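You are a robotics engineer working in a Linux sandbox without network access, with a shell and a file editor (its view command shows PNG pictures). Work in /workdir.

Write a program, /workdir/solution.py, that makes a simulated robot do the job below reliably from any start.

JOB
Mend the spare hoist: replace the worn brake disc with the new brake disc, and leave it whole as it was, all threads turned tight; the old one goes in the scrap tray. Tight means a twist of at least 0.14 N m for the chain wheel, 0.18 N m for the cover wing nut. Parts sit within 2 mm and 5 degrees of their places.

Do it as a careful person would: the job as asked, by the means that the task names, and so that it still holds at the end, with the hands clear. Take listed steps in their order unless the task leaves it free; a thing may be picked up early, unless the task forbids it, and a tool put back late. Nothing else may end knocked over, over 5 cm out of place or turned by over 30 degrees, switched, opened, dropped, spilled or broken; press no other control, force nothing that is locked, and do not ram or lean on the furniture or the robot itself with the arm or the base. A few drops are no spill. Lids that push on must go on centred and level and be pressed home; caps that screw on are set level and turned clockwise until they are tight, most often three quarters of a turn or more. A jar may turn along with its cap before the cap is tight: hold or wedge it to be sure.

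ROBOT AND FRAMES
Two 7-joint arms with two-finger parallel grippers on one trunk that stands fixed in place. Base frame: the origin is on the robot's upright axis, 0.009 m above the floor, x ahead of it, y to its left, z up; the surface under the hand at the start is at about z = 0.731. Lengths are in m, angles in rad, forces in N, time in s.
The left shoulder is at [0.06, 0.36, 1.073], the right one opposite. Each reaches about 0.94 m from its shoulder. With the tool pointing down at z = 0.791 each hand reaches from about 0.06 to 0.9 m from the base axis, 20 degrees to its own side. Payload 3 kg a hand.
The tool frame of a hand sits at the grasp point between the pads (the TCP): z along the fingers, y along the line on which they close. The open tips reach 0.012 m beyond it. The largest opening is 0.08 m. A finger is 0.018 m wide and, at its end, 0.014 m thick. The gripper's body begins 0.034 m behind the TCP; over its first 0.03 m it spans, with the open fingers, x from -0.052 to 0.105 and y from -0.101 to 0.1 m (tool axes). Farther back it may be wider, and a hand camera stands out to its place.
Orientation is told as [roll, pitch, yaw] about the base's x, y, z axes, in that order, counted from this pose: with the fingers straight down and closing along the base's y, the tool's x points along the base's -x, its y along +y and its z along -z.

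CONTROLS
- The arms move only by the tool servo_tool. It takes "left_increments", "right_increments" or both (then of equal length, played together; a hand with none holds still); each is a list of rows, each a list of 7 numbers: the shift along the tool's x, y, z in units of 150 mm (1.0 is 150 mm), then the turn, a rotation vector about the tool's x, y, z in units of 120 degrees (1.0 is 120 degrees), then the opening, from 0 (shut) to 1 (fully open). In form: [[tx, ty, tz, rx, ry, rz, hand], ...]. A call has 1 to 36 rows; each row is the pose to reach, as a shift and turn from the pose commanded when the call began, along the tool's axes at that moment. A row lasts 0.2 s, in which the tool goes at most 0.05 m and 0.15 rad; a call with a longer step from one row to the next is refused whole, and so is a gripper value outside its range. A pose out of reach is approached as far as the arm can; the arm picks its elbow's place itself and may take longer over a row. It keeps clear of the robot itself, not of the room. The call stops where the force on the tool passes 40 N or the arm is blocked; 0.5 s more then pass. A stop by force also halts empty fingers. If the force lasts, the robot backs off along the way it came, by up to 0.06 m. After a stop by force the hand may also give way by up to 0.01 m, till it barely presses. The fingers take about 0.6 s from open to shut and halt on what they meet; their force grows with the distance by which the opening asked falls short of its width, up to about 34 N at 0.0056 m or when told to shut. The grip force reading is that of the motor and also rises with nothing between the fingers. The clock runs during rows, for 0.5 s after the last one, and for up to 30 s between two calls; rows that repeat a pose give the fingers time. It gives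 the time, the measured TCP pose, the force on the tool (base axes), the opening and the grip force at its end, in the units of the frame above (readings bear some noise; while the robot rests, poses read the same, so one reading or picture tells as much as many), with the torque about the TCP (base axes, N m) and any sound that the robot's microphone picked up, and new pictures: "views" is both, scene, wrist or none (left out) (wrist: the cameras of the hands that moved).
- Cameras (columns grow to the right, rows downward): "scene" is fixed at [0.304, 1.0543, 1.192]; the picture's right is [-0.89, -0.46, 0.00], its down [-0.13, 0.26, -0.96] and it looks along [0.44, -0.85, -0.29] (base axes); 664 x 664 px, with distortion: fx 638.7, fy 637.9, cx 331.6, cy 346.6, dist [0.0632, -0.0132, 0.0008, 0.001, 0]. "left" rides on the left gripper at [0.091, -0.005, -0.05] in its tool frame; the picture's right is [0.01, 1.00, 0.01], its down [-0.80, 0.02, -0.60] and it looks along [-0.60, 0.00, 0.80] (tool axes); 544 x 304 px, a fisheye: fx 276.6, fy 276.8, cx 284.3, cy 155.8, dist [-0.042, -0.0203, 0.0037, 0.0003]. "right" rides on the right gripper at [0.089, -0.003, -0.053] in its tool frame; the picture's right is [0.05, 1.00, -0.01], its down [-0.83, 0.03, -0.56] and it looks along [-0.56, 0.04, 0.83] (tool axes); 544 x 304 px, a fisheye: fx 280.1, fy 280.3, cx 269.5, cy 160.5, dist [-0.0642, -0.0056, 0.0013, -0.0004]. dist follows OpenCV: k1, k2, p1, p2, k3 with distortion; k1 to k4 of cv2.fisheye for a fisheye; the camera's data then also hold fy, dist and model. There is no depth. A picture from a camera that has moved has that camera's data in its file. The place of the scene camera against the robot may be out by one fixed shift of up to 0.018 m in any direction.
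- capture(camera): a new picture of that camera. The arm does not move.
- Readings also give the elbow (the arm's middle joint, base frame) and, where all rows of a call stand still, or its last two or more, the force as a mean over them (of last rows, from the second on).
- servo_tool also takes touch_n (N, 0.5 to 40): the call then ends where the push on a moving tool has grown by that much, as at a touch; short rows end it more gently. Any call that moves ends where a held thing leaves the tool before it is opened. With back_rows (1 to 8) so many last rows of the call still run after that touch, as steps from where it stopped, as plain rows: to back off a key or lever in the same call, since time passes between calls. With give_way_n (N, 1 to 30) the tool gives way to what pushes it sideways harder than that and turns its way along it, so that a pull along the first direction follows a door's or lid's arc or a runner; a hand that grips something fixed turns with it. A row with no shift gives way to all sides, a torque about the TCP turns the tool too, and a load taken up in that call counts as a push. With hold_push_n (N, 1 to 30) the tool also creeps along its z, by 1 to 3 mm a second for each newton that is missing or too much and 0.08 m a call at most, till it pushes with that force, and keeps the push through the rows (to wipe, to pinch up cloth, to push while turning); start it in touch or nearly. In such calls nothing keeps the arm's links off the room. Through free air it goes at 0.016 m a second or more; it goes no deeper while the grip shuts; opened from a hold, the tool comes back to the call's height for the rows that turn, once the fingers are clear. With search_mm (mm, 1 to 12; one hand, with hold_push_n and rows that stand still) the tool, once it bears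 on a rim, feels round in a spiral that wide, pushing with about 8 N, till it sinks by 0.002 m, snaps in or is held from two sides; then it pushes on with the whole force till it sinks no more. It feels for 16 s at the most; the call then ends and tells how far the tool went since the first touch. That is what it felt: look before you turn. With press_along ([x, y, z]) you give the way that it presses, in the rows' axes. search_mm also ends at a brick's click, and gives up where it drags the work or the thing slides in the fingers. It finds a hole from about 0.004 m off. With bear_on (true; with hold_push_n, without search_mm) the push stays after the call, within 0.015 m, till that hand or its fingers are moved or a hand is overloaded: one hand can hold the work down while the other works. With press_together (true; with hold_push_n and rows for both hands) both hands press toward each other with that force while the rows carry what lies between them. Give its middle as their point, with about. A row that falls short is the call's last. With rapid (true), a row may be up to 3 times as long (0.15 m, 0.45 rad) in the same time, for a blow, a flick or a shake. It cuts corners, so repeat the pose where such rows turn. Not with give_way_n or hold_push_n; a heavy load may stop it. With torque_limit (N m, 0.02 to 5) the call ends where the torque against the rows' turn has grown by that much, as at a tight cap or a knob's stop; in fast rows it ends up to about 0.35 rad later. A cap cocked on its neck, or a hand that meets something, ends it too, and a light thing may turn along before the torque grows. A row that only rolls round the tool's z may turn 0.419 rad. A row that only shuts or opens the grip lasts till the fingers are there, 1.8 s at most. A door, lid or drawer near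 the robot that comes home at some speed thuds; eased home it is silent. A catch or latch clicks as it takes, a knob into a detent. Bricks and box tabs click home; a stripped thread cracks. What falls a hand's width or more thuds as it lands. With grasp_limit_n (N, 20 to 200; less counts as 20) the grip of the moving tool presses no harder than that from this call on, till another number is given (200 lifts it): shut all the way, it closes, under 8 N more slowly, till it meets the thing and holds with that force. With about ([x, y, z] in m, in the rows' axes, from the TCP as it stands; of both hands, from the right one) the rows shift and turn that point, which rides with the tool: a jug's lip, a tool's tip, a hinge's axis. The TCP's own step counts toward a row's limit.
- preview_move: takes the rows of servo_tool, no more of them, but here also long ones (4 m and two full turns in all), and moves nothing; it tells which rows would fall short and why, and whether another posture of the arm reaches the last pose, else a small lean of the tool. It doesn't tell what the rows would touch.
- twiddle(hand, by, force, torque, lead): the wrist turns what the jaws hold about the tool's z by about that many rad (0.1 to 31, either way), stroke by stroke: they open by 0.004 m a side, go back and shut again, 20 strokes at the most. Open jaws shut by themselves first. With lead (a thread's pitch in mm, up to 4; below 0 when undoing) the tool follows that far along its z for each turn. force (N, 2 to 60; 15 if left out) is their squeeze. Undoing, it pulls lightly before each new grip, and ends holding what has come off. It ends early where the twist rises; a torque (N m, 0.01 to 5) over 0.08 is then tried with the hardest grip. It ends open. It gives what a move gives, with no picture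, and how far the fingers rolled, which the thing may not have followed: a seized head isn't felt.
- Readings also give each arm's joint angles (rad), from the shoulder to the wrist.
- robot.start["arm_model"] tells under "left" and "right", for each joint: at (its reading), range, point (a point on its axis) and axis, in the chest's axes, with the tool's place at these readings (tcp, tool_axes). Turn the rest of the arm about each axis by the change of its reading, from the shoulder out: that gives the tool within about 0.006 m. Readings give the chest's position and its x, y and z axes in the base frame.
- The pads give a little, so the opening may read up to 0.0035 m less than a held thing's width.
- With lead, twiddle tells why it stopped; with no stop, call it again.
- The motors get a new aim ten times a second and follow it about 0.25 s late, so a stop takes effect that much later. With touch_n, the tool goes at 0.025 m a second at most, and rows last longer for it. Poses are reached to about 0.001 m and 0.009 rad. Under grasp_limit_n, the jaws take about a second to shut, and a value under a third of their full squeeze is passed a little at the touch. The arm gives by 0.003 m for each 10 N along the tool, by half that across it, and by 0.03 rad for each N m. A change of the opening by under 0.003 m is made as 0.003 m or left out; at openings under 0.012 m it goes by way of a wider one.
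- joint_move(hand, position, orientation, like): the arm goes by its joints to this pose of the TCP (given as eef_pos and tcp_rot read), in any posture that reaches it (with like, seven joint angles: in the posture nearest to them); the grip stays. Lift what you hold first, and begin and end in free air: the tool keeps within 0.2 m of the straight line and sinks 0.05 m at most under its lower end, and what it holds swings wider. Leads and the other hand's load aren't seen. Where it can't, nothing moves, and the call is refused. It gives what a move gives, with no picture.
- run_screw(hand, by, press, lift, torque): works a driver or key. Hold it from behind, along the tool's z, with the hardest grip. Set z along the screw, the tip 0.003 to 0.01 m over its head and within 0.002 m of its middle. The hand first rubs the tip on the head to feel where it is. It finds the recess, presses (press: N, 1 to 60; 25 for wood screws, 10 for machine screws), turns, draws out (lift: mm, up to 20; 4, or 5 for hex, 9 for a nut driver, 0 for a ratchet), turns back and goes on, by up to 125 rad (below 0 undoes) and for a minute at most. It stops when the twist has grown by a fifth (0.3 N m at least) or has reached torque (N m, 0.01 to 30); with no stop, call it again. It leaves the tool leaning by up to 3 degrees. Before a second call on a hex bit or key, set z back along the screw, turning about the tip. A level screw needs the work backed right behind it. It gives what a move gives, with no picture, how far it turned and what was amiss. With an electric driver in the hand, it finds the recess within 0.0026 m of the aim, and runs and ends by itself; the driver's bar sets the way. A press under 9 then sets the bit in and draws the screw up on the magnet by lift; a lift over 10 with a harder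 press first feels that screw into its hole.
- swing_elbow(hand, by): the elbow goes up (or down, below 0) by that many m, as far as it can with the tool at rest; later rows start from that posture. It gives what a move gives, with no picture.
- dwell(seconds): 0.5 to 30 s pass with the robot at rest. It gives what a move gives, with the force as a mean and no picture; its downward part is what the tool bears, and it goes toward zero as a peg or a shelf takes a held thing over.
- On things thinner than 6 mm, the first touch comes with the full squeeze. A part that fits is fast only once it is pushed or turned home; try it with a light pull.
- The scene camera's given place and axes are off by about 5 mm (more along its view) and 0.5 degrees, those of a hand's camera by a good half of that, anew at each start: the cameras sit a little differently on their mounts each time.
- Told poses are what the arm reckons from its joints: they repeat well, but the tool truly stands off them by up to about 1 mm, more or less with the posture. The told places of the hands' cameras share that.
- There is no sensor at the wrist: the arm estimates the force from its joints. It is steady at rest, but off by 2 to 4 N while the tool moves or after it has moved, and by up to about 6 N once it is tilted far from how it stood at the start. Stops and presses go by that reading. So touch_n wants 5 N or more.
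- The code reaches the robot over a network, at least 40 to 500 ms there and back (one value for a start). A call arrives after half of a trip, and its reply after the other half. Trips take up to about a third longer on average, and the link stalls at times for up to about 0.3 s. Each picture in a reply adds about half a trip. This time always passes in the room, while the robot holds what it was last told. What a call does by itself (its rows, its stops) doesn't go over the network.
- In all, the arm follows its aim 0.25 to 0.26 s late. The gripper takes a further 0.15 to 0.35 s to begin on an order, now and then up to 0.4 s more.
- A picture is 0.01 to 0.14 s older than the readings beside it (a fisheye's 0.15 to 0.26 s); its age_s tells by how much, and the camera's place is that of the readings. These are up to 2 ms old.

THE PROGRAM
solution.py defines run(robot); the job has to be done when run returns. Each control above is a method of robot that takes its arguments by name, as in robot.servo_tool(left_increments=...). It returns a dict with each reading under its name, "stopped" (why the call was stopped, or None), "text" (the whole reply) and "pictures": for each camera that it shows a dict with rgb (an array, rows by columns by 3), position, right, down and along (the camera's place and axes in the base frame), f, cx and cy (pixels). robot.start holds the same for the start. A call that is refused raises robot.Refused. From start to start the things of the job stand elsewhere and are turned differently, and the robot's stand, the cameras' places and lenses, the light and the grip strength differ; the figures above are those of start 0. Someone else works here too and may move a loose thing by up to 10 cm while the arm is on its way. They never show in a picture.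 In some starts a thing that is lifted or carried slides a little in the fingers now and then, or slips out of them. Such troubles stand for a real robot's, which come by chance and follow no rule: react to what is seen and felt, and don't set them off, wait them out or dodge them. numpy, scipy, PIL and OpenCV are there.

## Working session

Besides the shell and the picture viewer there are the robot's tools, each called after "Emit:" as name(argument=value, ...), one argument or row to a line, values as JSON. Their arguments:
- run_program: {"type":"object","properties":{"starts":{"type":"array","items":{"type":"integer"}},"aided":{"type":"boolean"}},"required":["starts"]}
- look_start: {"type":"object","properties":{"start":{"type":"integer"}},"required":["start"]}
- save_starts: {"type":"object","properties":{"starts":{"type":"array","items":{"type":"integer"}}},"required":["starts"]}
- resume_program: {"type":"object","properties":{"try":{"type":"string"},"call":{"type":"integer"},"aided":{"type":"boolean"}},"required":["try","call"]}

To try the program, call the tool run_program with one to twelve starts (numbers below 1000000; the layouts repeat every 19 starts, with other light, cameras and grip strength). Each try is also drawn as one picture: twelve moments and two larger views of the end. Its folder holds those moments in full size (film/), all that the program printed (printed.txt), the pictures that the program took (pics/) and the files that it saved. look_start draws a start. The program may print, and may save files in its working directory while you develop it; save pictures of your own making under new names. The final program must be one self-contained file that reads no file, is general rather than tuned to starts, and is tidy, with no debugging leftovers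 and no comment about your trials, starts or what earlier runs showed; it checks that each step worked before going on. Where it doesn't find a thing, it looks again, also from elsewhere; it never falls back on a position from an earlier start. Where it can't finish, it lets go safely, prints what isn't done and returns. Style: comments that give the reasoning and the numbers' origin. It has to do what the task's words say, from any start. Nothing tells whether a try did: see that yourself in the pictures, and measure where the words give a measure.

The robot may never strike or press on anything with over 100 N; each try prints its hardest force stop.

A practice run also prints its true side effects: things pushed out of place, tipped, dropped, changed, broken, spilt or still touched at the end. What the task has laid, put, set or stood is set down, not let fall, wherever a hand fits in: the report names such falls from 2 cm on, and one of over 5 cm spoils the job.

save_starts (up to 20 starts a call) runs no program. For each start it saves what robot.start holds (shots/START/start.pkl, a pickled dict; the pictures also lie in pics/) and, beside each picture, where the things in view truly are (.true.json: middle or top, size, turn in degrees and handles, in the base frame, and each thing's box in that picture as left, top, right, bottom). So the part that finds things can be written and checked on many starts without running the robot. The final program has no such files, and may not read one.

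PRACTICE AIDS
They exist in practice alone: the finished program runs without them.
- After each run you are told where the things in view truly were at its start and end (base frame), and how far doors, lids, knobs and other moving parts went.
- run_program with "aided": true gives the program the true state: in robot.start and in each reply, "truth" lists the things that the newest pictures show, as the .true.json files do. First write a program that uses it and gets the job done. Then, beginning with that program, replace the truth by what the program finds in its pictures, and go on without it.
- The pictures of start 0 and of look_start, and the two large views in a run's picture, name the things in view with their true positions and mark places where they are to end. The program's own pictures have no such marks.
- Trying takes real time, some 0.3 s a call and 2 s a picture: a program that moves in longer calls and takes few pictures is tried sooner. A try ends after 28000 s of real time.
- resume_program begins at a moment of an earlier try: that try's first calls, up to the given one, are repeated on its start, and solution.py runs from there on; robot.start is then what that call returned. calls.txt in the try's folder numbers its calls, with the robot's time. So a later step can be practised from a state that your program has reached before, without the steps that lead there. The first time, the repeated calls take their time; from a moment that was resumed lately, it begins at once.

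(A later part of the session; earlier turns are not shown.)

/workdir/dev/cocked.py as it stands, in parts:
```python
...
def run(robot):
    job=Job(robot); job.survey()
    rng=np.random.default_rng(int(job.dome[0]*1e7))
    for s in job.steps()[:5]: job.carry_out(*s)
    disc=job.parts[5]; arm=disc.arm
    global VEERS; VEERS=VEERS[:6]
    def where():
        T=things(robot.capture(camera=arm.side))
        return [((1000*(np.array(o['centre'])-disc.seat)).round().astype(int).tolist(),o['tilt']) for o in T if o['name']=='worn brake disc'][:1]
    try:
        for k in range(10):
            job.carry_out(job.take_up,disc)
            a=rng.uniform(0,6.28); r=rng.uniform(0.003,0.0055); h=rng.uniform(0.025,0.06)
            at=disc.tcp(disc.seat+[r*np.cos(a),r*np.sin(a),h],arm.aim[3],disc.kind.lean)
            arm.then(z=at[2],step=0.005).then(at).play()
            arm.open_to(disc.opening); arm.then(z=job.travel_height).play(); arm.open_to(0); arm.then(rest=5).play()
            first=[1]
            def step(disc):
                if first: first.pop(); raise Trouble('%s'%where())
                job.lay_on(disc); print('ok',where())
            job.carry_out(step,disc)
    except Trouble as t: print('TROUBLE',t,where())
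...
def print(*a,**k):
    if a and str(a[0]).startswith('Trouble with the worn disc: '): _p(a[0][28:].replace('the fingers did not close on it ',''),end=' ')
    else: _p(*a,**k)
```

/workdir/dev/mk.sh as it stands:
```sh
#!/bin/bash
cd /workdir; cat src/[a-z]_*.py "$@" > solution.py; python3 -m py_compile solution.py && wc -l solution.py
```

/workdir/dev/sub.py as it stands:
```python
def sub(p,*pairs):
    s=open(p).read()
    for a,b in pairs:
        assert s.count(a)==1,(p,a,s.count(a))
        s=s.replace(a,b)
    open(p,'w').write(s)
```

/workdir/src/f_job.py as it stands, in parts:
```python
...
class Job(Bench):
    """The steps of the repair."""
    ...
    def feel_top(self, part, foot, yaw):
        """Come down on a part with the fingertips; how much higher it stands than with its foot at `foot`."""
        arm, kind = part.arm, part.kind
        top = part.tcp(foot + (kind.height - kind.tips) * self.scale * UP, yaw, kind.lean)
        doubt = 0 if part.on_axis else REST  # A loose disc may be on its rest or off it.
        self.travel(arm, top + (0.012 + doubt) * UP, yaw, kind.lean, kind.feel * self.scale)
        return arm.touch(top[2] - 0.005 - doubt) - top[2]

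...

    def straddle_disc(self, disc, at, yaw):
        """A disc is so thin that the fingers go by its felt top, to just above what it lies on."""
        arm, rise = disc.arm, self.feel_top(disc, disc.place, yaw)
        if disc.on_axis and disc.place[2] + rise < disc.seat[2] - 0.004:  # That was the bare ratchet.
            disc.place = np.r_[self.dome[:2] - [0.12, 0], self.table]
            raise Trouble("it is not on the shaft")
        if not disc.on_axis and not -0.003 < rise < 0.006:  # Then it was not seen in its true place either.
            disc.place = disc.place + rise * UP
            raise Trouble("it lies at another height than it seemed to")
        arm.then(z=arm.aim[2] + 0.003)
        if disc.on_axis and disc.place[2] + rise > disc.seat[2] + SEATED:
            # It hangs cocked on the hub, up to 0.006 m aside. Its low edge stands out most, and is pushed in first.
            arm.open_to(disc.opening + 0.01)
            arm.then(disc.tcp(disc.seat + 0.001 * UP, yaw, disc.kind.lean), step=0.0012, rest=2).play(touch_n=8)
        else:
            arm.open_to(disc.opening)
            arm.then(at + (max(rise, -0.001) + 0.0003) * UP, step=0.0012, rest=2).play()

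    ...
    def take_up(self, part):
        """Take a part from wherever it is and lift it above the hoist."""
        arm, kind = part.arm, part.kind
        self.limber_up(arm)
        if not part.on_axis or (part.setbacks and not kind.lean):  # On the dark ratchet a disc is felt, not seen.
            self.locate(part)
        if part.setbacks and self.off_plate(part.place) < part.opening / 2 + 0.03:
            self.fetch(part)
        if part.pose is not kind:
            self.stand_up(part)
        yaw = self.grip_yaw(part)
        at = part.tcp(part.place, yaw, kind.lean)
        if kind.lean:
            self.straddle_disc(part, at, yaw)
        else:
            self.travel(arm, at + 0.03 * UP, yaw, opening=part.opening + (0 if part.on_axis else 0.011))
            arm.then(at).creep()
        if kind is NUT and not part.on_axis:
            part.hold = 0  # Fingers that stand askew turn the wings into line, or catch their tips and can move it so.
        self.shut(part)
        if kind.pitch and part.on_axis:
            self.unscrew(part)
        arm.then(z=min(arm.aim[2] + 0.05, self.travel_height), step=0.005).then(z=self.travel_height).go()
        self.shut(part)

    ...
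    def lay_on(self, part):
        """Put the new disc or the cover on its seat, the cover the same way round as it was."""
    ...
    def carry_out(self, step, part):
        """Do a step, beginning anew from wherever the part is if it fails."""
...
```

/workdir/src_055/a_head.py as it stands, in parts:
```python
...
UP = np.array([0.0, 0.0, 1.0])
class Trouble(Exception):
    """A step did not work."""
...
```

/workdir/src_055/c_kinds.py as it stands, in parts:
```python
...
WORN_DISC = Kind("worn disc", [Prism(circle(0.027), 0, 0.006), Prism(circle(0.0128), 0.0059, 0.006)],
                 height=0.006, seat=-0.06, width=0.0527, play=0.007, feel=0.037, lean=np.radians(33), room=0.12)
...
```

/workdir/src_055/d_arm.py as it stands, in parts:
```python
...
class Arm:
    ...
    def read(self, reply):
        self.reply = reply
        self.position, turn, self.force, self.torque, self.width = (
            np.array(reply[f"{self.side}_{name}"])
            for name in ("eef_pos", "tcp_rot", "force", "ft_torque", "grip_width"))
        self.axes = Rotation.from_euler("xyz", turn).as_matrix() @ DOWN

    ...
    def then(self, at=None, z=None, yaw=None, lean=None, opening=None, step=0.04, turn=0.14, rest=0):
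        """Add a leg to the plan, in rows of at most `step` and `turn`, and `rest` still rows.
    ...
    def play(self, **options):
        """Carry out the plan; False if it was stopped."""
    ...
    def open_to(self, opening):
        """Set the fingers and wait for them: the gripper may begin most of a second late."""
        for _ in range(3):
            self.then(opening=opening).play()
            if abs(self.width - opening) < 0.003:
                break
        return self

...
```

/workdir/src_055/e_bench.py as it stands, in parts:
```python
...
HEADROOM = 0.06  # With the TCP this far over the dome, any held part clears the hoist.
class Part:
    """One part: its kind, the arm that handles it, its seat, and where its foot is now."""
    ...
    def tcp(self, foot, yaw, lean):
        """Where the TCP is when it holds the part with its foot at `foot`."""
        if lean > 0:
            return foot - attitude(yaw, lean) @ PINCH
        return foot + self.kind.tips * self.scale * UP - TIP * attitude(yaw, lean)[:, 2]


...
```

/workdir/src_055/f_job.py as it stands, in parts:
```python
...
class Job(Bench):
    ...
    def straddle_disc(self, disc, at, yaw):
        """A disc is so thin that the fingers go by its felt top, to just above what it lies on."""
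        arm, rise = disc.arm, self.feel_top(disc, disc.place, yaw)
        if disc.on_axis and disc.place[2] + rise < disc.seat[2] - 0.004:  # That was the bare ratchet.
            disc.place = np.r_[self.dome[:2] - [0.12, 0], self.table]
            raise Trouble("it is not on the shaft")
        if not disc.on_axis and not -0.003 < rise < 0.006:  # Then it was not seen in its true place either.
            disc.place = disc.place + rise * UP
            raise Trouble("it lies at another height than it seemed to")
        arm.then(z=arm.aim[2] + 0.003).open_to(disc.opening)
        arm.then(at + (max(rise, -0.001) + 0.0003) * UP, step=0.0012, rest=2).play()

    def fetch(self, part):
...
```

Emit:
run_program(
  starts=[10,8,3],
  aided=true,
)

```text
start 10: the program ran to its end; ended at 1117 s after 504 calls; force stops 1, the hardest at 42 N; side effects: none; picture: runs/072_start10/film.png
truly, at the start (base frame, m): bronze backing ring middle [0.656, 0.036, 0.841], turned -86.0 degrees; ratchet middle [0.656, 0.036, 0.849], turned -86.0 degrees; new brake disc middle [0.585, 0.251, 0.767], turned -128.0 degrees; hoist cover middle [0.656, 0.036, 0.893], turned -86.0 degrees; chain wheel middle [0.656, 0.036, 0.877], turned -86.0 degrees; cover wing nut middle [0.651, 0.101, 0.899], turned -63.0 degrees; cover wing nut middle [0.661, -0.03, 0.898], turned 50.0 degrees; worn brake disc middle [0.656, 0.036, 0.856], turned -86.0 degrees; hoist scrap top [0.702, -0.219, 0.752], turned -76.0 degrees; disc rest middle [0.583, 0.255, 0.756], turned -115.0 degrees; scrap tray middle [0.702, -0.219, 0.762], turned -76.0 degrees
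truly, at the end (base frame, m): bronze backing ring middle [0.656, 0.036, 0.841], turned -86.0 degrees; ratchet middle [0.656, 0.035, 0.849], turned -88.0 degrees; new brake disc middle [0.585, 0.251, 0.767], turned -128.0 degrees; hoist cover middle [0.416, 0.287, 0.771], turned -86.0 degrees; chain wheel middle [0.466, 0.037, 0.766], turned 6.0 degrees; shaft cap middle [0.466, -0.074, 0.756], turned -86.0 degrees; cover wing nut middle [0.446, 0.145, 0.758], turned -158.0 degrees; cover wing nut middle [0.466, -0.163, 0.758], turned -20.0 degrees; worn brake disc middle [0.656, 0.041, 0.86], turned -69.0 degrees; hoist scrap top [0.702, -0.219, 0.752], turned -76.0 degrees; disc rest middle [0.583, 0.255, 0.756], turned -115.0 degrees; scrap tray middle [0.702, -0.219, 0.762], turned -76.0 degrees; hoist leaflet middle [0.925, 0.225, 0.874], turned -73.0 degrees
[([1, 0, 3], 0)]. ok [([1, 0, 3], 0)]
[([1, -1, 3], 0)]. ok [([1, 0, 3], 0)]
[([1, 0, 3], 0)]. squarely. squarely. squarely. squarely. squarely. TROUBLE every try with the worn disc failed [([1, 5, 7], 12)]

start 8: the program ran to its end; ended at 2454 s after 956 calls; force stops 0; side effects: none; picture: runs/072_start8/film.png
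truly, at the start (base frame, m): bronze backing ring middle [0.704, 0.124, 0.821], turned -88.0 degrees; ratchet middle [0.704, 0.124, 0.828], turned -88.0 degrees; new brake disc middle [0.543, 0.299, 0.753], turned 75.0 degrees; hoist cover middle [0.704, 0.124, 0.869], turned -88.0 degrees; chain wheel middle [0.704, 0.124, 0.855], turned -88.0 degrees; cover wing nut middle [0.702, 0.186, 0.873], turned -88.0 degrees; cover wing nut middle [0.706, 0.062, 0.873], turned -88.0 degrees; worn brake disc middle [0.704, 0.124, 0.835], turned -88.0 degrees; hoist scrap top [0.588, -0.172, 0.737], turned -87.0 degrees; scrap tray middle [0.588, -0.172, 0.746], turned -87.0 degrees; disc rest middle [0.542, 0.298, 0.742], turned -85.0 degrees
truly, at the end (base frame, m): bronze backing ring middle [0.704, 0.124, 0.821], turned -88.0 degrees; ratchet middle [0.704, 0.124, 0.828], turned -89.0 degrees; new brake disc middle [0.543, 0.299, 0.753], turned 75.0 degrees; hoist cover middle [0.423, -0.096, 0.755], turned -88.0 degrees; chain wheel middle [0.514, 0.123, 0.75], turned 180.0 degrees; shaft cap middle [0.514, 0.013, 0.741], turned -89.0 degrees; cover wing nut middle [0.424, 0.053, 0.743], turned -161.0 degrees; cover wing nut middle [0.413, 0.173, 0.743], turned -160.0 degrees; worn brake disc middle [0.704, 0.124, 0.835], turned 167.0 degrees; hoist scrap top [0.588, -0.172, 0.737], turned -87.0 degrees; disc rest middle [0.542, 0.298, 0.742], turned -85.0 degrees; scrap tray middle [0.588, -0.172, 0.746], turned -87.0 degrees; hoist leaflet middle [1.047, 0.351, 0.876], turned -87.0 degrees
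[([0, 0, 3], 0)]. ok [([0, 0, 3], 0)]
[([0, -1, 3], 0)]. ok [([0, 0, 3], 0)]
[([4, 2, 7], 11)]. it is not down on its seat. it is not down on its seat. it is not down on its seat. ok [([0, 0, 3], 0)]
[([0, 0, 3], 0)]. ok [([0, -1, 3], 0)]
[([-1, -5, 7], 11)]. it is not down on its seat. ok [([0, 0, 3], 0)]
[([0, -1, 3], 0)]. ok [([0, 0, 3], 0)]
[([0, -1, 3], 0)]. ok [([0, 0, 3], 0)]
[([0, 0, 3], 0)]. ok [([0, 0, 3], 0)]
[([-3, -5, 7], 11)]. ok [([0, 0, 3], 0)]
[([0, 0, 3], 0)]. ok [([0, 0, 3], 0)]

start 3: the program ran to its end; ended at 1672 s after 682 calls; force stops 2, the hardest at 40 N; side effects: none; picture: runs/072_start3/film.png
truly, at the start (base frame, m): bronze backing ring middle [0.727, -0.095, 0.829], turned -94.0 degrees; ratchet middle [0.727, -0.095, 0.836], turned -94.0 degrees; new brake disc middle [0.703, 0.089, 0.761], turned 80.0 degrees; hoist cover middle [0.727, -0.095, 0.877], turned -94.0 degrees; chain wheel middle [0.727, -0.095, 0.863], turned -94.0 degrees; cover wing nut middle [0.731, -0.034, 0.883], turned 132.0 degrees; cover wing nut middle [0.722, -0.157, 0.881], turned -94.0 degrees; worn brake disc middle [0.727, -0.095, 0.843], turned -94.0 degrees; hoist scrap top [0.85, -0.327, 0.747], turned -98.0 degrees; disc rest middle [0.703, 0.089, 0.751], turned -100.0 degrees
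truly, at the end (base frame, m): bronze backing ring middle [0.727, -0.095, 0.829], turned -95.0 degrees; ratchet middle [0.727, -0.096, 0.836], turned -101.0 degrees; new brake disc middle [0.703, 0.089, 0.761], turned 80.0 degrees; hoist cover middle [0.497, 0.155, 0.764], turned -94.0 degrees; chain wheel middle [0.536, -0.095, 0.759], turned -6.0 degrees; shaft cap middle [0.537, 0.014, 0.75], turned -95.0 degrees; cover wing nut middle [0.537, -0.205, 0.752], turned -22.0 degrees; cover wing nut middle [0.536, -0.295, 0.752], turned -20.0 degrees; worn brake disc middle [0.728, -0.09, 0.847], turned -108.0 degrees; hoist scrap top [0.85, -0.327, 0.747], turned -98.0 degrees; disc rest middle [0.703, 0.089, 0.751], turned -100.0 degrees; scrap tray middle [0.85, -0.327, 0.757], turned -98.0 degrees
[([0, -1, 3], 0)]. ok [([0, 0, 3], 0)]
[([-1, 0, 3], 0)]. ok [([0, 0, 3], 0)]
[([-4, -3, 7], 11)]. ok [([0, 0, 3], 0)]
[([0, -1, 3], 0)]. ok [([0, 0, 3], 0)]
[([0, -1, 3], 0)]. ok [([0, 0, 3], 0)]
[([0, -1, 3], 0)]. ok [([0, 0, 3], 0)]
[([0, 4, 7], 11)]. squarely. squarely. squarely. squarely. squarely. TROUBLE every try with the worn disc failed [([1, 5, 7], 12)]
```

```bash
cd /workdir; f() { sed 's/ j=\[[^]]*\]//; s/ r=\[[^]]*\]//; s/ Tz=[^ ]*//; s/lay_on\///; s/take_up\///; s/step\///' | cut -c1-175; }; n=$(grep -n "squarely" runs/072_start10/log.txt | head -1 | cut -d: -f1); sed -n "$((n-7)),$((n+16))p" runs/072_start10/log.txt | grep -v -E "limber|travel|free_hand" | f; echo; n=$(grep -n "squarely" runs/072_start3/log.txt | head -1 | cut -d: -f1); sed -n "$((n-6)),$((n-1))p" runs/072_start3/log.txt | f; echo;  n=$(grep -n "not down" runs/072_start8/log.txt | head -1 | cut -d: -f1); sed -n "$((n-18)),$((n-1))p" runs/072_start8/log.txt | grep -E "worn|find_hole" | f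; ls runs/072_start10/pics | tail -2
```

```text
949 R straddle_disc/feel_top/touch p=[0.6556, 0.0321, 0.8741] F=[-1.1, 0.7, 2.6] w=0.0381/0 TOUCH  
950 R straddle_disc/feel_top/touch p=[0.6556, 0.032, 0.8741] F=[-1.0, 1.3, 3.1] w=0.0381/0 TOUCH  
## feel worn disc -0.2 entry 0.0
952 R straddle_disc/open_to p=[0.6556, 0.0316, 0.8766] F=[-0.1, 0.7, 1.6] w=0.061/0   
954 R straddle_disc p=[0.655, 0.0327, 0.8713] F=[-1.0, 2.8, 7.2] w=0.0613/1   [('ratchet', 0.656, 0.035, 0.844, -86.0, 0), ('worn', 0.655, 0.039, 0.85, -77.0, 29)]
960 R shut p=[0.6562, 0.0282, 0.8765] F=[-3.8, -8.4, 19.5] w=0.0278/38   [('worn', 0.655, 0.04, 0.85, -75.0, 26)]
961 R shut p=[0.6563, 0.0282, 0.8765] F=[-3.9, -8.4, 18.5] w=0.0278/38   
## TROUBLE shut the fingers did not close on it squarely
989 R straddle_disc/feel_top/touch p=[0.6556, 0.0321, 0.8752] F=[-0.5, 0.6, 2.1] w=0.0378/0 TOUCH  [('worn', 0.657, 0.041, 0.849, -75.0, 12)]
991 R straddle_disc/feel_top/touch p=[0.6555, 0.0322, 0.8751] F=[-0.7, 0.5, 2.0] w=0.0378/0 TOUCH  
## feel worn disc 0.8 entry 0.0
992 R straddle_disc/open_to p=[0.6558, 0.0321, 0.8779] F=[-0.6, 0.6, 0.8] w=0.0618/0   
995 R straddle_disc p=[0.6556, 0.0321, 0.8725] F=[-2.4, -1.4, 8.1] w=0.0618/0   [('ratchet', 0.656, 0.035, 0.844, -87.0, 0), ('worn', 0.657, 0.041, 0.849, -75.0, 13)]
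1000 R shut p=[0.6574, 0.0284, 0.8748] F=[-0.8, -5.9, 13.7] w=0.0273/38   [('worn', 0.655, 0.041, 0.851, -71.0, 14)]
1001 R shut p=[0.6574, 0.0284, 0.8748] F=[-0.8, -6.0, 12.4] w=0.0273/38   

1501 R straddle_disc/feel_top/touch p=[0.7273, -0.0982, 0.8621] F=[-3.3, 0.3, 1.6] w=0.0355/1 TOUCH  [('ratchet', 0.727, -0.096, 0.832, -97.0, 0), ('worn', 0.727, -0.09, 0.837
## feel worn disc 0.8 entry 0.0
1503 R straddle_disc/open_to p=[0.7275, -0.0988, 0.8645] F=[-3.3, 0.4, 0.4] w=0.0573/0   
1506 R straddle_disc p=[0.7273, -0.0982, 0.8602] F=[-4.4, -1.1, 6.3] w=0.057/0   [('worn', 0.727, -0.09, 0.836, -114.0, 13)]
1511 R shut p=[0.7291, -0.1018, 0.8623] F=[-1.4, -4.7, 10.7] w=0.0253/33   [('ratchet', 0.727, -0.096, 0.832, -99.0, 0), ('worn', 0.726, -0.09, 0.837, -108.0, 13)]
1512 R shut p=[0.7291, -0.1018, 0.8623] F=[-1.5, -4.6, 10.6] w=0.0253/33   

## feel worn disc 4.9 entry 0.0
1116 R straddle_disc/open_to p=[0.7017, 0.1218, 0.8605] F=[-1.8, 0.4, 0.0] w=0.068/0   [('worn', 0.709, 0.125, 0.829, -93.0, 12)]
1122 R shut p=[0.7045, 0.1235, 0.8485] F=[-2.0, -0.7, 0.6] w=0.0509/34   [('worn', 0.708, 0.124, 0.83, -96.0, 11)]
1126 R take_up p=[0.7045, 0.1234, 0.9506] F=[-1.8, 0.1, -0.5] w=0.0509/34   [('worn', 0.708, 0.124, 0.932, -96.0, 11)]
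1130 R slip_on/travel/creep p=[0.7045, 0.1236, 0.9134] F=[-1.5, 0.8, 0.1] w=0.0509/35   [('worn', 0.708, 0.124, 0.895, -96.0, 11)]
1139 R slip_on/touch p=[0.7048, 0.1237, 0.8698] F=[-2.5, -1.1, 2.0] w=0.051/34   [('worn', 0.708, 0.124, 0.851, -96.0, 12)]
1154 R check_seat/feel_top/touch p=[0.7048, 0.1234, 0.8573] F=[-2.2, 0.0, 2.2] w=0.0358/0 TOUCH  [('worn', 0.708, 0.124, 0.83, -96.0, 10)]
1156 R check_seat/feel_top/touch p=[0.7043, 0.1232, 0.857] F=[-0.7, 0.8, 1.0] w=0.0358/0 TOUCH  [('worn', 0.707, 0.124, 0.831, -96.0, 9)]
## feel worn disc 3.6 entry 0.0
1158 R check_seat p=[0.7046, 0.1237, 0.9498] F=[-1.0, 0.0, -0.2] w=0.0358/0   [('worn', 0.707, 0.123, 0.831, -96.0, 9)]
562_right.json
562_right.png
```

```bash
cd /workdir && cp src_055/f_job.py src/f_job.py && cat > /tmp/e.py <<'EOF'
exec(open('dev/sub.py').read())
sub('src/f_job.py',
('''    def straddle_disc(self, disc, at, yaw):
''','''    def straddle_disc(self, disc, yaw):
'''),
('''        arm, rise = disc.arm, self.feel_top(disc, disc.place, yaw)
        if disc.on_axis and disc.place[2] + rise < disc.seat[2] - 0.004:  # That was the bare ratchet.
''','''        arm, opening, foot = disc.arm, disc.opening, disc.seat if disc.on_axis else disc.place
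        rise = self.feel_top(disc, foot, yaw)
        if disc.on_axis and rise < -0.004:  # That was the bare ratchet.
'''),
('''        arm.then(z=arm.aim[2] + 0.003).open_to(disc.opening)
        arm.then(at + (max(rise, -0.001) + 0.0003) * UP, step=0.0012, rest=2).play()
''','''        if disc.on_axis and disc.setbacks:
            # It may hang cocked on the hub, up to 0.006 m aside. Fingers that close on its low edge push it home.
            opening, rise = opening + 0.01, min(rise, 0.001)
        arm.then(z=arm.aim[2] + 0.003).open_to(opening)
        arm.then(disc.tcp(foot + (max(rise, -0.001) + 0.0003) * UP, yaw, disc.kind.lean), step=0.0012, rest=2).play()
'''),
('''        at = part.tcp(part.place, yaw, kind.lean)
        if kind.lean:
            self.straddle_disc(part, at, yaw)
        else:
''','''        if kind.lean:
            self.straddle_disc(part, yaw)
        else:
            at = part.tcp(part.place, yaw, 0)
'''))
EOF
python3 /tmp/e.py && sed -i 's/r=rng.uniform(0.003,0.0055); h=rng.uniform(0.025,0.06)/r=rng.uniform(0.0045,0.0058); h=rng.uniform(0.022,0.04)/; s/arm.then(z=job.travel_height).play(); arm.open_to(0)/arm.then(z=job.travel_height).then((at-(k%3>0)*np.r_[r*np.cos(a),r*np.sin(a),0])[:2]).play(); arm.open_to(0)/; s/print(.ok.,where())/print("ok",where()[0][1],end="; ")/' dev/cocked.py && awk 'length>120' src/*.py; dev/mk.sh dev/log2.py dev/cocked.py
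```

```text
1328 solution.py
```

Emit:
run_program(
  starts=[10,8,3],
  aided=true,
)

```text
start 10: the program ran to its end; ended at 1879 s after 818 calls; force stops 0; side effects: none; picture: runs/073_start10/film.png
truly, at the start (base frame, m): bronze backing ring middle [0.656, 0.036, 0.841], turned -86.0 degrees; ratchet middle [0.656, 0.036, 0.849], turned -86.0 degrees; new brake disc middle [0.585, 0.251, 0.767], turned -128.0 degrees; hoist cover middle [0.656, 0.036, 0.893], turned -86.0 degrees; chain wheel middle [0.656, 0.036, 0.877], turned -86.0 degrees; cover wing nut middle [0.651, 0.101, 0.899], turned -63.0 degrees; cover wing nut middle [0.661, -0.03, 0.898], turned 50.0 degrees; worn brake disc middle [0.656, 0.036, 0.856], turned -86.0 degrees; hoist scrap top [0.702, -0.219, 0.752], turned -76.0 degrees; disc rest middle [0.583, 0.255, 0.756], turned -115.0 degrees; scrap tray middle [0.702, -0.219, 0.762], turned -76.0 degrees
truly, at the end (base frame, m): bronze backing ring middle [0.656, 0.036, 0.841], turned -86.0 degrees; ratchet middle [0.656, 0.036, 0.849], turned -86.0 degrees; new brake disc middle [0.585, 0.251, 0.767], turned -128.0 degrees; hoist cover middle [0.417, 0.287, 0.771], turned -86.0 degrees; chain wheel middle [0.466, 0.036, 0.766], turned 6.0 degrees; shaft cap middle [0.466, -0.075, 0.756], turned -86.0 degrees; cover wing nut middle [0.446, 0.146, 0.758], turned -158.0 degrees; cover wing nut middle [0.466, -0.164, 0.758], turned -21.0 degrees; worn brake disc middle [0.656, 0.036, 0.856], turned -94.0 degrees; hoist scrap top [0.702, -0.219, 0.752], turned -76.0 degrees; disc rest middle [0.583, 0.255, 0.756], turned -115.0 degrees; scrap tray middle [0.702, -0.219, 0.762], turned -76.0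 degrees; hoist leaflet middle [0.925, 0.225, 0.874], turned -73.0 degrees
[([0, -1, 4], 0)]. ok 0; [([0, 0, 4], 0)]. it slipped out of the right hand. it slipped out of the right hand. ok 0; [([0, 0, 4], 0)]. ok 0; [([0, 0, 4], 0)]. ok 0; [([0, 0, 4], 0)]. ok 0; [([1, 0, 4], 0)]. ok 0; [([0, 0, 4], 0)]. ok 0; [([0, 0, 4], 0)]. ok 0; [([0, 0, 4], 0)]. ok 0; [([0, 0, 4], 0)]. ok 0;

start 8: the program ran to its end; ended at 2106 s after 836 calls; force stops 0; side effects: none; picture: runs/073_start8/film.png
truly, at the start (base frame, m): bronze backing ring middle [0.704, 0.124, 0.821], turned -88.0 degrees; ratchet middle [0.704, 0.124, 0.828], turned -88.0 degrees; new brake disc middle [0.543, 0.299, 0.753], turned 75.0 degrees; hoist cover middle [0.704, 0.124, 0.869], turned -88.0 degrees; chain wheel middle [0.704, 0.124, 0.855], turned -88.0 degrees; cover wing nut middle [0.702, 0.186, 0.873], turned -88.0 degrees; cover wing nut middle [0.706, 0.062, 0.873], turned -88.0 degrees; worn brake disc middle [0.704, 0.124, 0.835], turned -88.0 degrees; hoist scrap top [0.588, -0.172, 0.737], turned -87.0 degrees; scrap tray middle [0.588, -0.172, 0.746], turned -87.0 degrees; disc rest middle [0.542, 0.298, 0.742], turned -85.0 degrees
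truly, at the end (base frame, m): bronze backing ring middle [0.704, 0.124, 0.821], turned -89.0 degrees; ratchet middle [0.704, 0.124, 0.828], turned -89.0 degrees; new brake disc middle [0.543, 0.299, 0.753], turned 75.0 degrees; hoist cover middle [0.424, -0.096, 0.755], turned -88.0 degrees; chain wheel middle [0.513, 0.124, 0.75], turned 179.0 degrees; shaft cap middle [0.515, 0.013, 0.741], turned -88.0 degrees; cover wing nut middle [0.424, 0.053, 0.743], turned -159.0 degrees; cover wing nut middle [0.414, 0.174, 0.743], turned -161.0 degrees; worn brake disc middle [0.704, 0.124, 0.835], turned -81.0 degrees; hoist scrap top [0.588, -0.172, 0.737], turned -87.0 degrees; disc rest middle [0.542, 0.298, 0.742], turned -85.0 degrees; scrap tray middle [0.588, -0.172, 0.746], turned -87.0 degrees; hoist leaflet middle [1.047, 0.351, 0.876], turned -87.0 degrees
[([0, 0, 3], 0)]. ok 0; [([0, 0, 3], 0)]. ok 0; [([0, 0, 3], 0)]. ok 0; [([0, 0, 3], 0)]. ok 0; [([0, 0, 3], 0)]. ok 0; [([3, -1, 6], 10)]. ok 0; [([0, -1, 3], 0)]. ok 0; [([4, 0, 6], 11)]. ok 0; [([0, -1, 3], 0)]. ok 0; [([0, 0, 3], 0)]. ok 0;

start 3: the program ran to its end; ended at 1896 s after 787 calls; force stops 0; side effects: none; picture: runs/073_start3/film.png
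truly, at the start (base frame, m): bronze backing ring middle [0.727, -0.095, 0.829], turned -94.0 degrees; ratchet middle [0.727, -0.095, 0.836], turned -94.0 degrees; new brake disc middle [0.703, 0.089, 0.761], turned 80.0 degrees; hoist cover middle [0.727, -0.095, 0.877], turned -94.0 degrees; chain wheel middle [0.727, -0.095, 0.863], turned -94.0 degrees; cover wing nut middle [0.731, -0.034, 0.883], turned 132.0 degrees; cover wing nut middle [0.722, -0.157, 0.881], turned -94.0 degrees; worn brake disc middle [0.727, -0.095, 0.843], turned -94.0 degrees; hoist scrap top [0.85, -0.327, 0.747], turned -98.0 degrees; disc rest middle [0.703, 0.089, 0.751], turned -100.0 degrees
truly, at the end (base frame, m): bronze backing ring middle [0.727, -0.096, 0.829], turned -95.0 degrees; ratchet middle [0.727, -0.096, 0.836], turned -95.0 degrees; new brake disc middle [0.703, 0.089, 0.761], turned 80.0 degrees; hoist cover middle [0.497, 0.155, 0.764], turned -95.0 degrees; chain wheel middle [0.536, -0.095, 0.759], turned -6.0 degrees; shaft cap middle [0.537, 0.014, 0.75], turned -94.0 degrees; cover wing nut middle [0.537, -0.205, 0.752], turned -20.0 degrees; cover wing nut middle [0.536, -0.295, 0.752], turned -22.0 degrees; worn brake disc middle [0.727, -0.096, 0.843], turned -103.0 degrees; hoist scrap top [0.85, -0.327, 0.747], turned -98.0 degrees; disc rest middle [0.703, 0.089, 0.751], turned -100.0 degrees; scrap tray middle [0.85, -0.327, 0.757], turned -98.0 degrees; hoist leaflet middle [1.035, 0.21, 0.885], turned -111.0 degrees
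[([0, 0, 3], 0)]. ok 0; [([-1, 0, 3], 0)]. ok 0; [([0, -1, 3], 0)]. ok 0; [([-2, -3, 7], 9)]. ok 0; [([1, 1, 7], 9)]. ok 0; [([0, -1, 3], 0)]. ok 0; [([0, -1, 3], 0)]. ok 0; [([-1, 0, 3], 0)]. ok 0; [([0, 0, 3], 0)]. ok 0; [([-1, -1, 3], 0)]. ok 0;
```

```bash
cd /workdir && grep "## survey" runs/072_start10/log.txt | cut -c1-90 && tail -3 runs/072_start10/calls.txt && python3 - <<'EOF'
import re
l=[l for l in open('runs/072_start10/log.txt') if l.startswith('## survey')][0]
v=[float(x) for x in re.findall(r'-?\d+\.\d+',l)]
open('dev/cocked2.py','w').write('''

def run(robot):
    job=Job(robot); job.scale,job.stud_yaw,job.table=%r
    job.arms[0].dome=np.array(%r); job.arms[1].dome=np.array(%r); job.dome=job.arms[0].dome
    job.travel_height=job.dome[2]+HEADROOM; job.tray=np.array([0.702,-0.219,0.752])
    disc=Part(WORN_DISC,job.arms[1],job.scale); disc.spot=np.r_[%r,job.table]; job.parts=[disc]
    first=[1]
    def step(disc):
        if first: first.pop(); raise Trouble('cocked')
        job.lay_on(disc); print('ok')
    job.carry_out(step,disc)
'''%(v[:3],v[3:6],v[6:9],v[19:21]))
EOF
dev/mk.sh dev/log2.py dev/cocked2.py
```

```text
## survey 1.033 -1.4989 0.7482 [0.6558, 0.0362, 0.9145] [0.6554, 0.0356, 0.9145] [0.4458, 
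502 1115.2 s servo_tool
503 1117.3 s servo_tool
504 1117.4 s capture
1311 solution.py
```

Emit:
resume_program(
  try="072_start10",
  call=503,
  aided=true,
)

```text
start 10: the program ran to its end; ended at 1184 s after 26 calls; force stops 1, the hardest at 42 N; side effects: none; picture: runs/074_start10/film.png
truly, at the start (base frame, m): bronze backing ring middle [0.656, 0.036, 0.841], turned -86.0 degrees; ratchet middle [0.656, 0.036, 0.849], turned -86.0 degrees; new brake disc middle [0.585, 0.251, 0.767], turned -128.0 degrees; hoist cover middle [0.656, 0.036, 0.893], turned -86.0 degrees; chain wheel middle [0.656, 0.036, 0.877], turned -86.0 degrees; cover wing nut middle [0.651, 0.101, 0.899], turned -63.0 degrees; cover wing nut middle [0.661, -0.03, 0.898], turned 50.0 degrees; worn brake disc middle [0.656, 0.036, 0.856], turned -86.0 degrees; hoist scrap top [0.702, -0.219, 0.752], turned -76.0 degrees; disc rest middle [0.583, 0.255, 0.756], turned -115.0 degrees; scrap tray middle [0.702, -0.219, 0.762], turned -76.0 degrees
truly, at the end (base frame, m): bronze backing ring middle [0.656, 0.036, 0.841], turned -86.0 degrees; ratchet middle [0.656, 0.035, 0.849], turned -88.0 degrees; new brake disc middle [0.585, 0.251, 0.767], turned -128.0 degrees; hoist cover middle [0.416, 0.287, 0.771], turned -86.0 degrees; chain wheel middle [0.466, 0.037, 0.766], turned 6.0 degrees; shaft cap middle [0.466, -0.074, 0.756], turned -86.0 degrees; cover wing nut middle [0.446, 0.145, 0.758], turned -158.0 degrees; cover wing nut middle [0.466, -0.163, 0.758], turned -20.0 degrees; worn brake disc middle [0.656, 0.036, 0.856], turned -71.0 degrees; hoist scrap top [0.702, -0.219, 0.752], turned -76.0 degrees; disc rest middle [0.583,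 0.255, 0.756], turned -115.0 degrees; scrap tray middle [0.702, -0.219, 0.762], turned -76.0 degrees; hoist leaflet middle [0.925, 0.225, 0.874], turned -73.0 degrees
Trouble with the worn disc: cocked.
ok
```

```bash
cd /workdir && grep -E "worn|shut" runs/074_start10/log.txt | sed 's/ j=\[[^]]*\]//; s/ r=\[[^]]*\]//; s/ Tz=[^ ]*//; s/lay_on\///; s/take_up\///; s/step\///' | cut -c1-200 | head -8
```

```text
1118 R free_hand/let_go/open_to p=[0.6578, 0.0279, 0.974] F=[-1.0, 0.4, 0.5] w=0.061/0   [('ring', 0.656, 0.036, 0.838, -86.0, 0), ('ratchet', 0.656, 0.035, 0.844, -88.0, 0), ('new', 0.585, 0.251, 0.7
1142 R straddle_disc/feel_top/touch p=[0.6557, 0.0358, 0.8796] F=[-1.0, 2.1, 2.7] w=0.0381/0 TOUCH  [('worn', 0.656, 0.042, 0.859, -69.0, 0)]
## feel worn disc 5.2 entry 0.0
1150 R shut p=[0.6559, 0.0358, 0.8691] F=[-0.4, 0.5, 1.8] w=0.0529/38   [('worn', 0.656, 0.036, 0.853, -71.0, 2)]
1153 R take_up p=[0.6556, 0.0352, 0.9744] F=[-0.8, 0.7, 1.3] w=0.0529/38   [('worn', 0.655, 0.036, 0.958, -71.0, 2)]
1154 R shut p=[0.6557, 0.0353, 0.9742] F=[-0.7, 0.8, 1.4] w=0.0529/37   
1156 R slip_on/travel/creep p=[0.6558, 0.0355, 0.9377] F=[-1.2, 0.3, 0.9] w=0.0529/38   [('worn', 0.656, 0.036, 0.921, -71.0, 2)]
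1166 R slip_on/touch p=[0.6559, 0.0359, 0.8955] F=[-0.9, 0.8, 1.6] w=0.0529/38   [('worn', 0.656, 0.036, 0.879, -71.0, 2)]
```

```bash
cd /workdir && dev/mk.sh && cp solution.py old/final_075.py && cp -r src src_075 && awk 'length>120' solution.py; grep -n -i -E "truth|open\(|log\.txt|pickle|json|start [0-9]|debug|trial" solution.py; diff old/final_055.py solution.py
```

```text
1252 solution.py
955c955
<     def straddle_disc(self, disc, at, yaw):
---
>     def straddle_disc(self, disc, yaw):
957,958c957,959
<         arm, rise = disc.arm, self.feel_top(disc, disc.place, yaw)
<         if disc.on_axis and disc.place[2] + rise < disc.seat[2] - 0.004:  # That was the bare ratchet.
---
>         arm, opening, foot = disc.arm, disc.opening, disc.seat if disc.on_axis else disc.place
>         rise = self.feel_top(disc, foot, yaw)
>         if disc.on_axis and rise < -0.004:  # That was the bare ratchet.
964,965c965,969
<         arm.then(z=arm.aim[2] + 0.003).open_to(disc.opening)
<         arm.then(at + (max(rise, -0.001) + 0.0003) * UP, step=0.0012, rest=2).play()
---
>         if disc.on_axis and disc.setbacks:
>             # It may hang cocked on the hub, up to 0.006 m aside. Fingers that close on its low edge push it home.
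>             opening, rise = opening + 0.01, min(rise, 0.001)
>         arm.then(z=arm.aim[2] + 0.003).open_to(opening)
>         arm.then(disc.tcp(foot + (max(rise, -0.001) + 0.0003) * UP, yaw, disc.kind.lean), step=0.0012, rest=2).play()
1014d1017
<         at = part.tcp(part.place, yaw, kind.lean)
1016c1019
<             self.straddle_disc(part, at, yaw)
---
>             self.straddle_disc(part, yaw)
1017a1021
>             at = part.tcp(part.place, yaw, 0)
```

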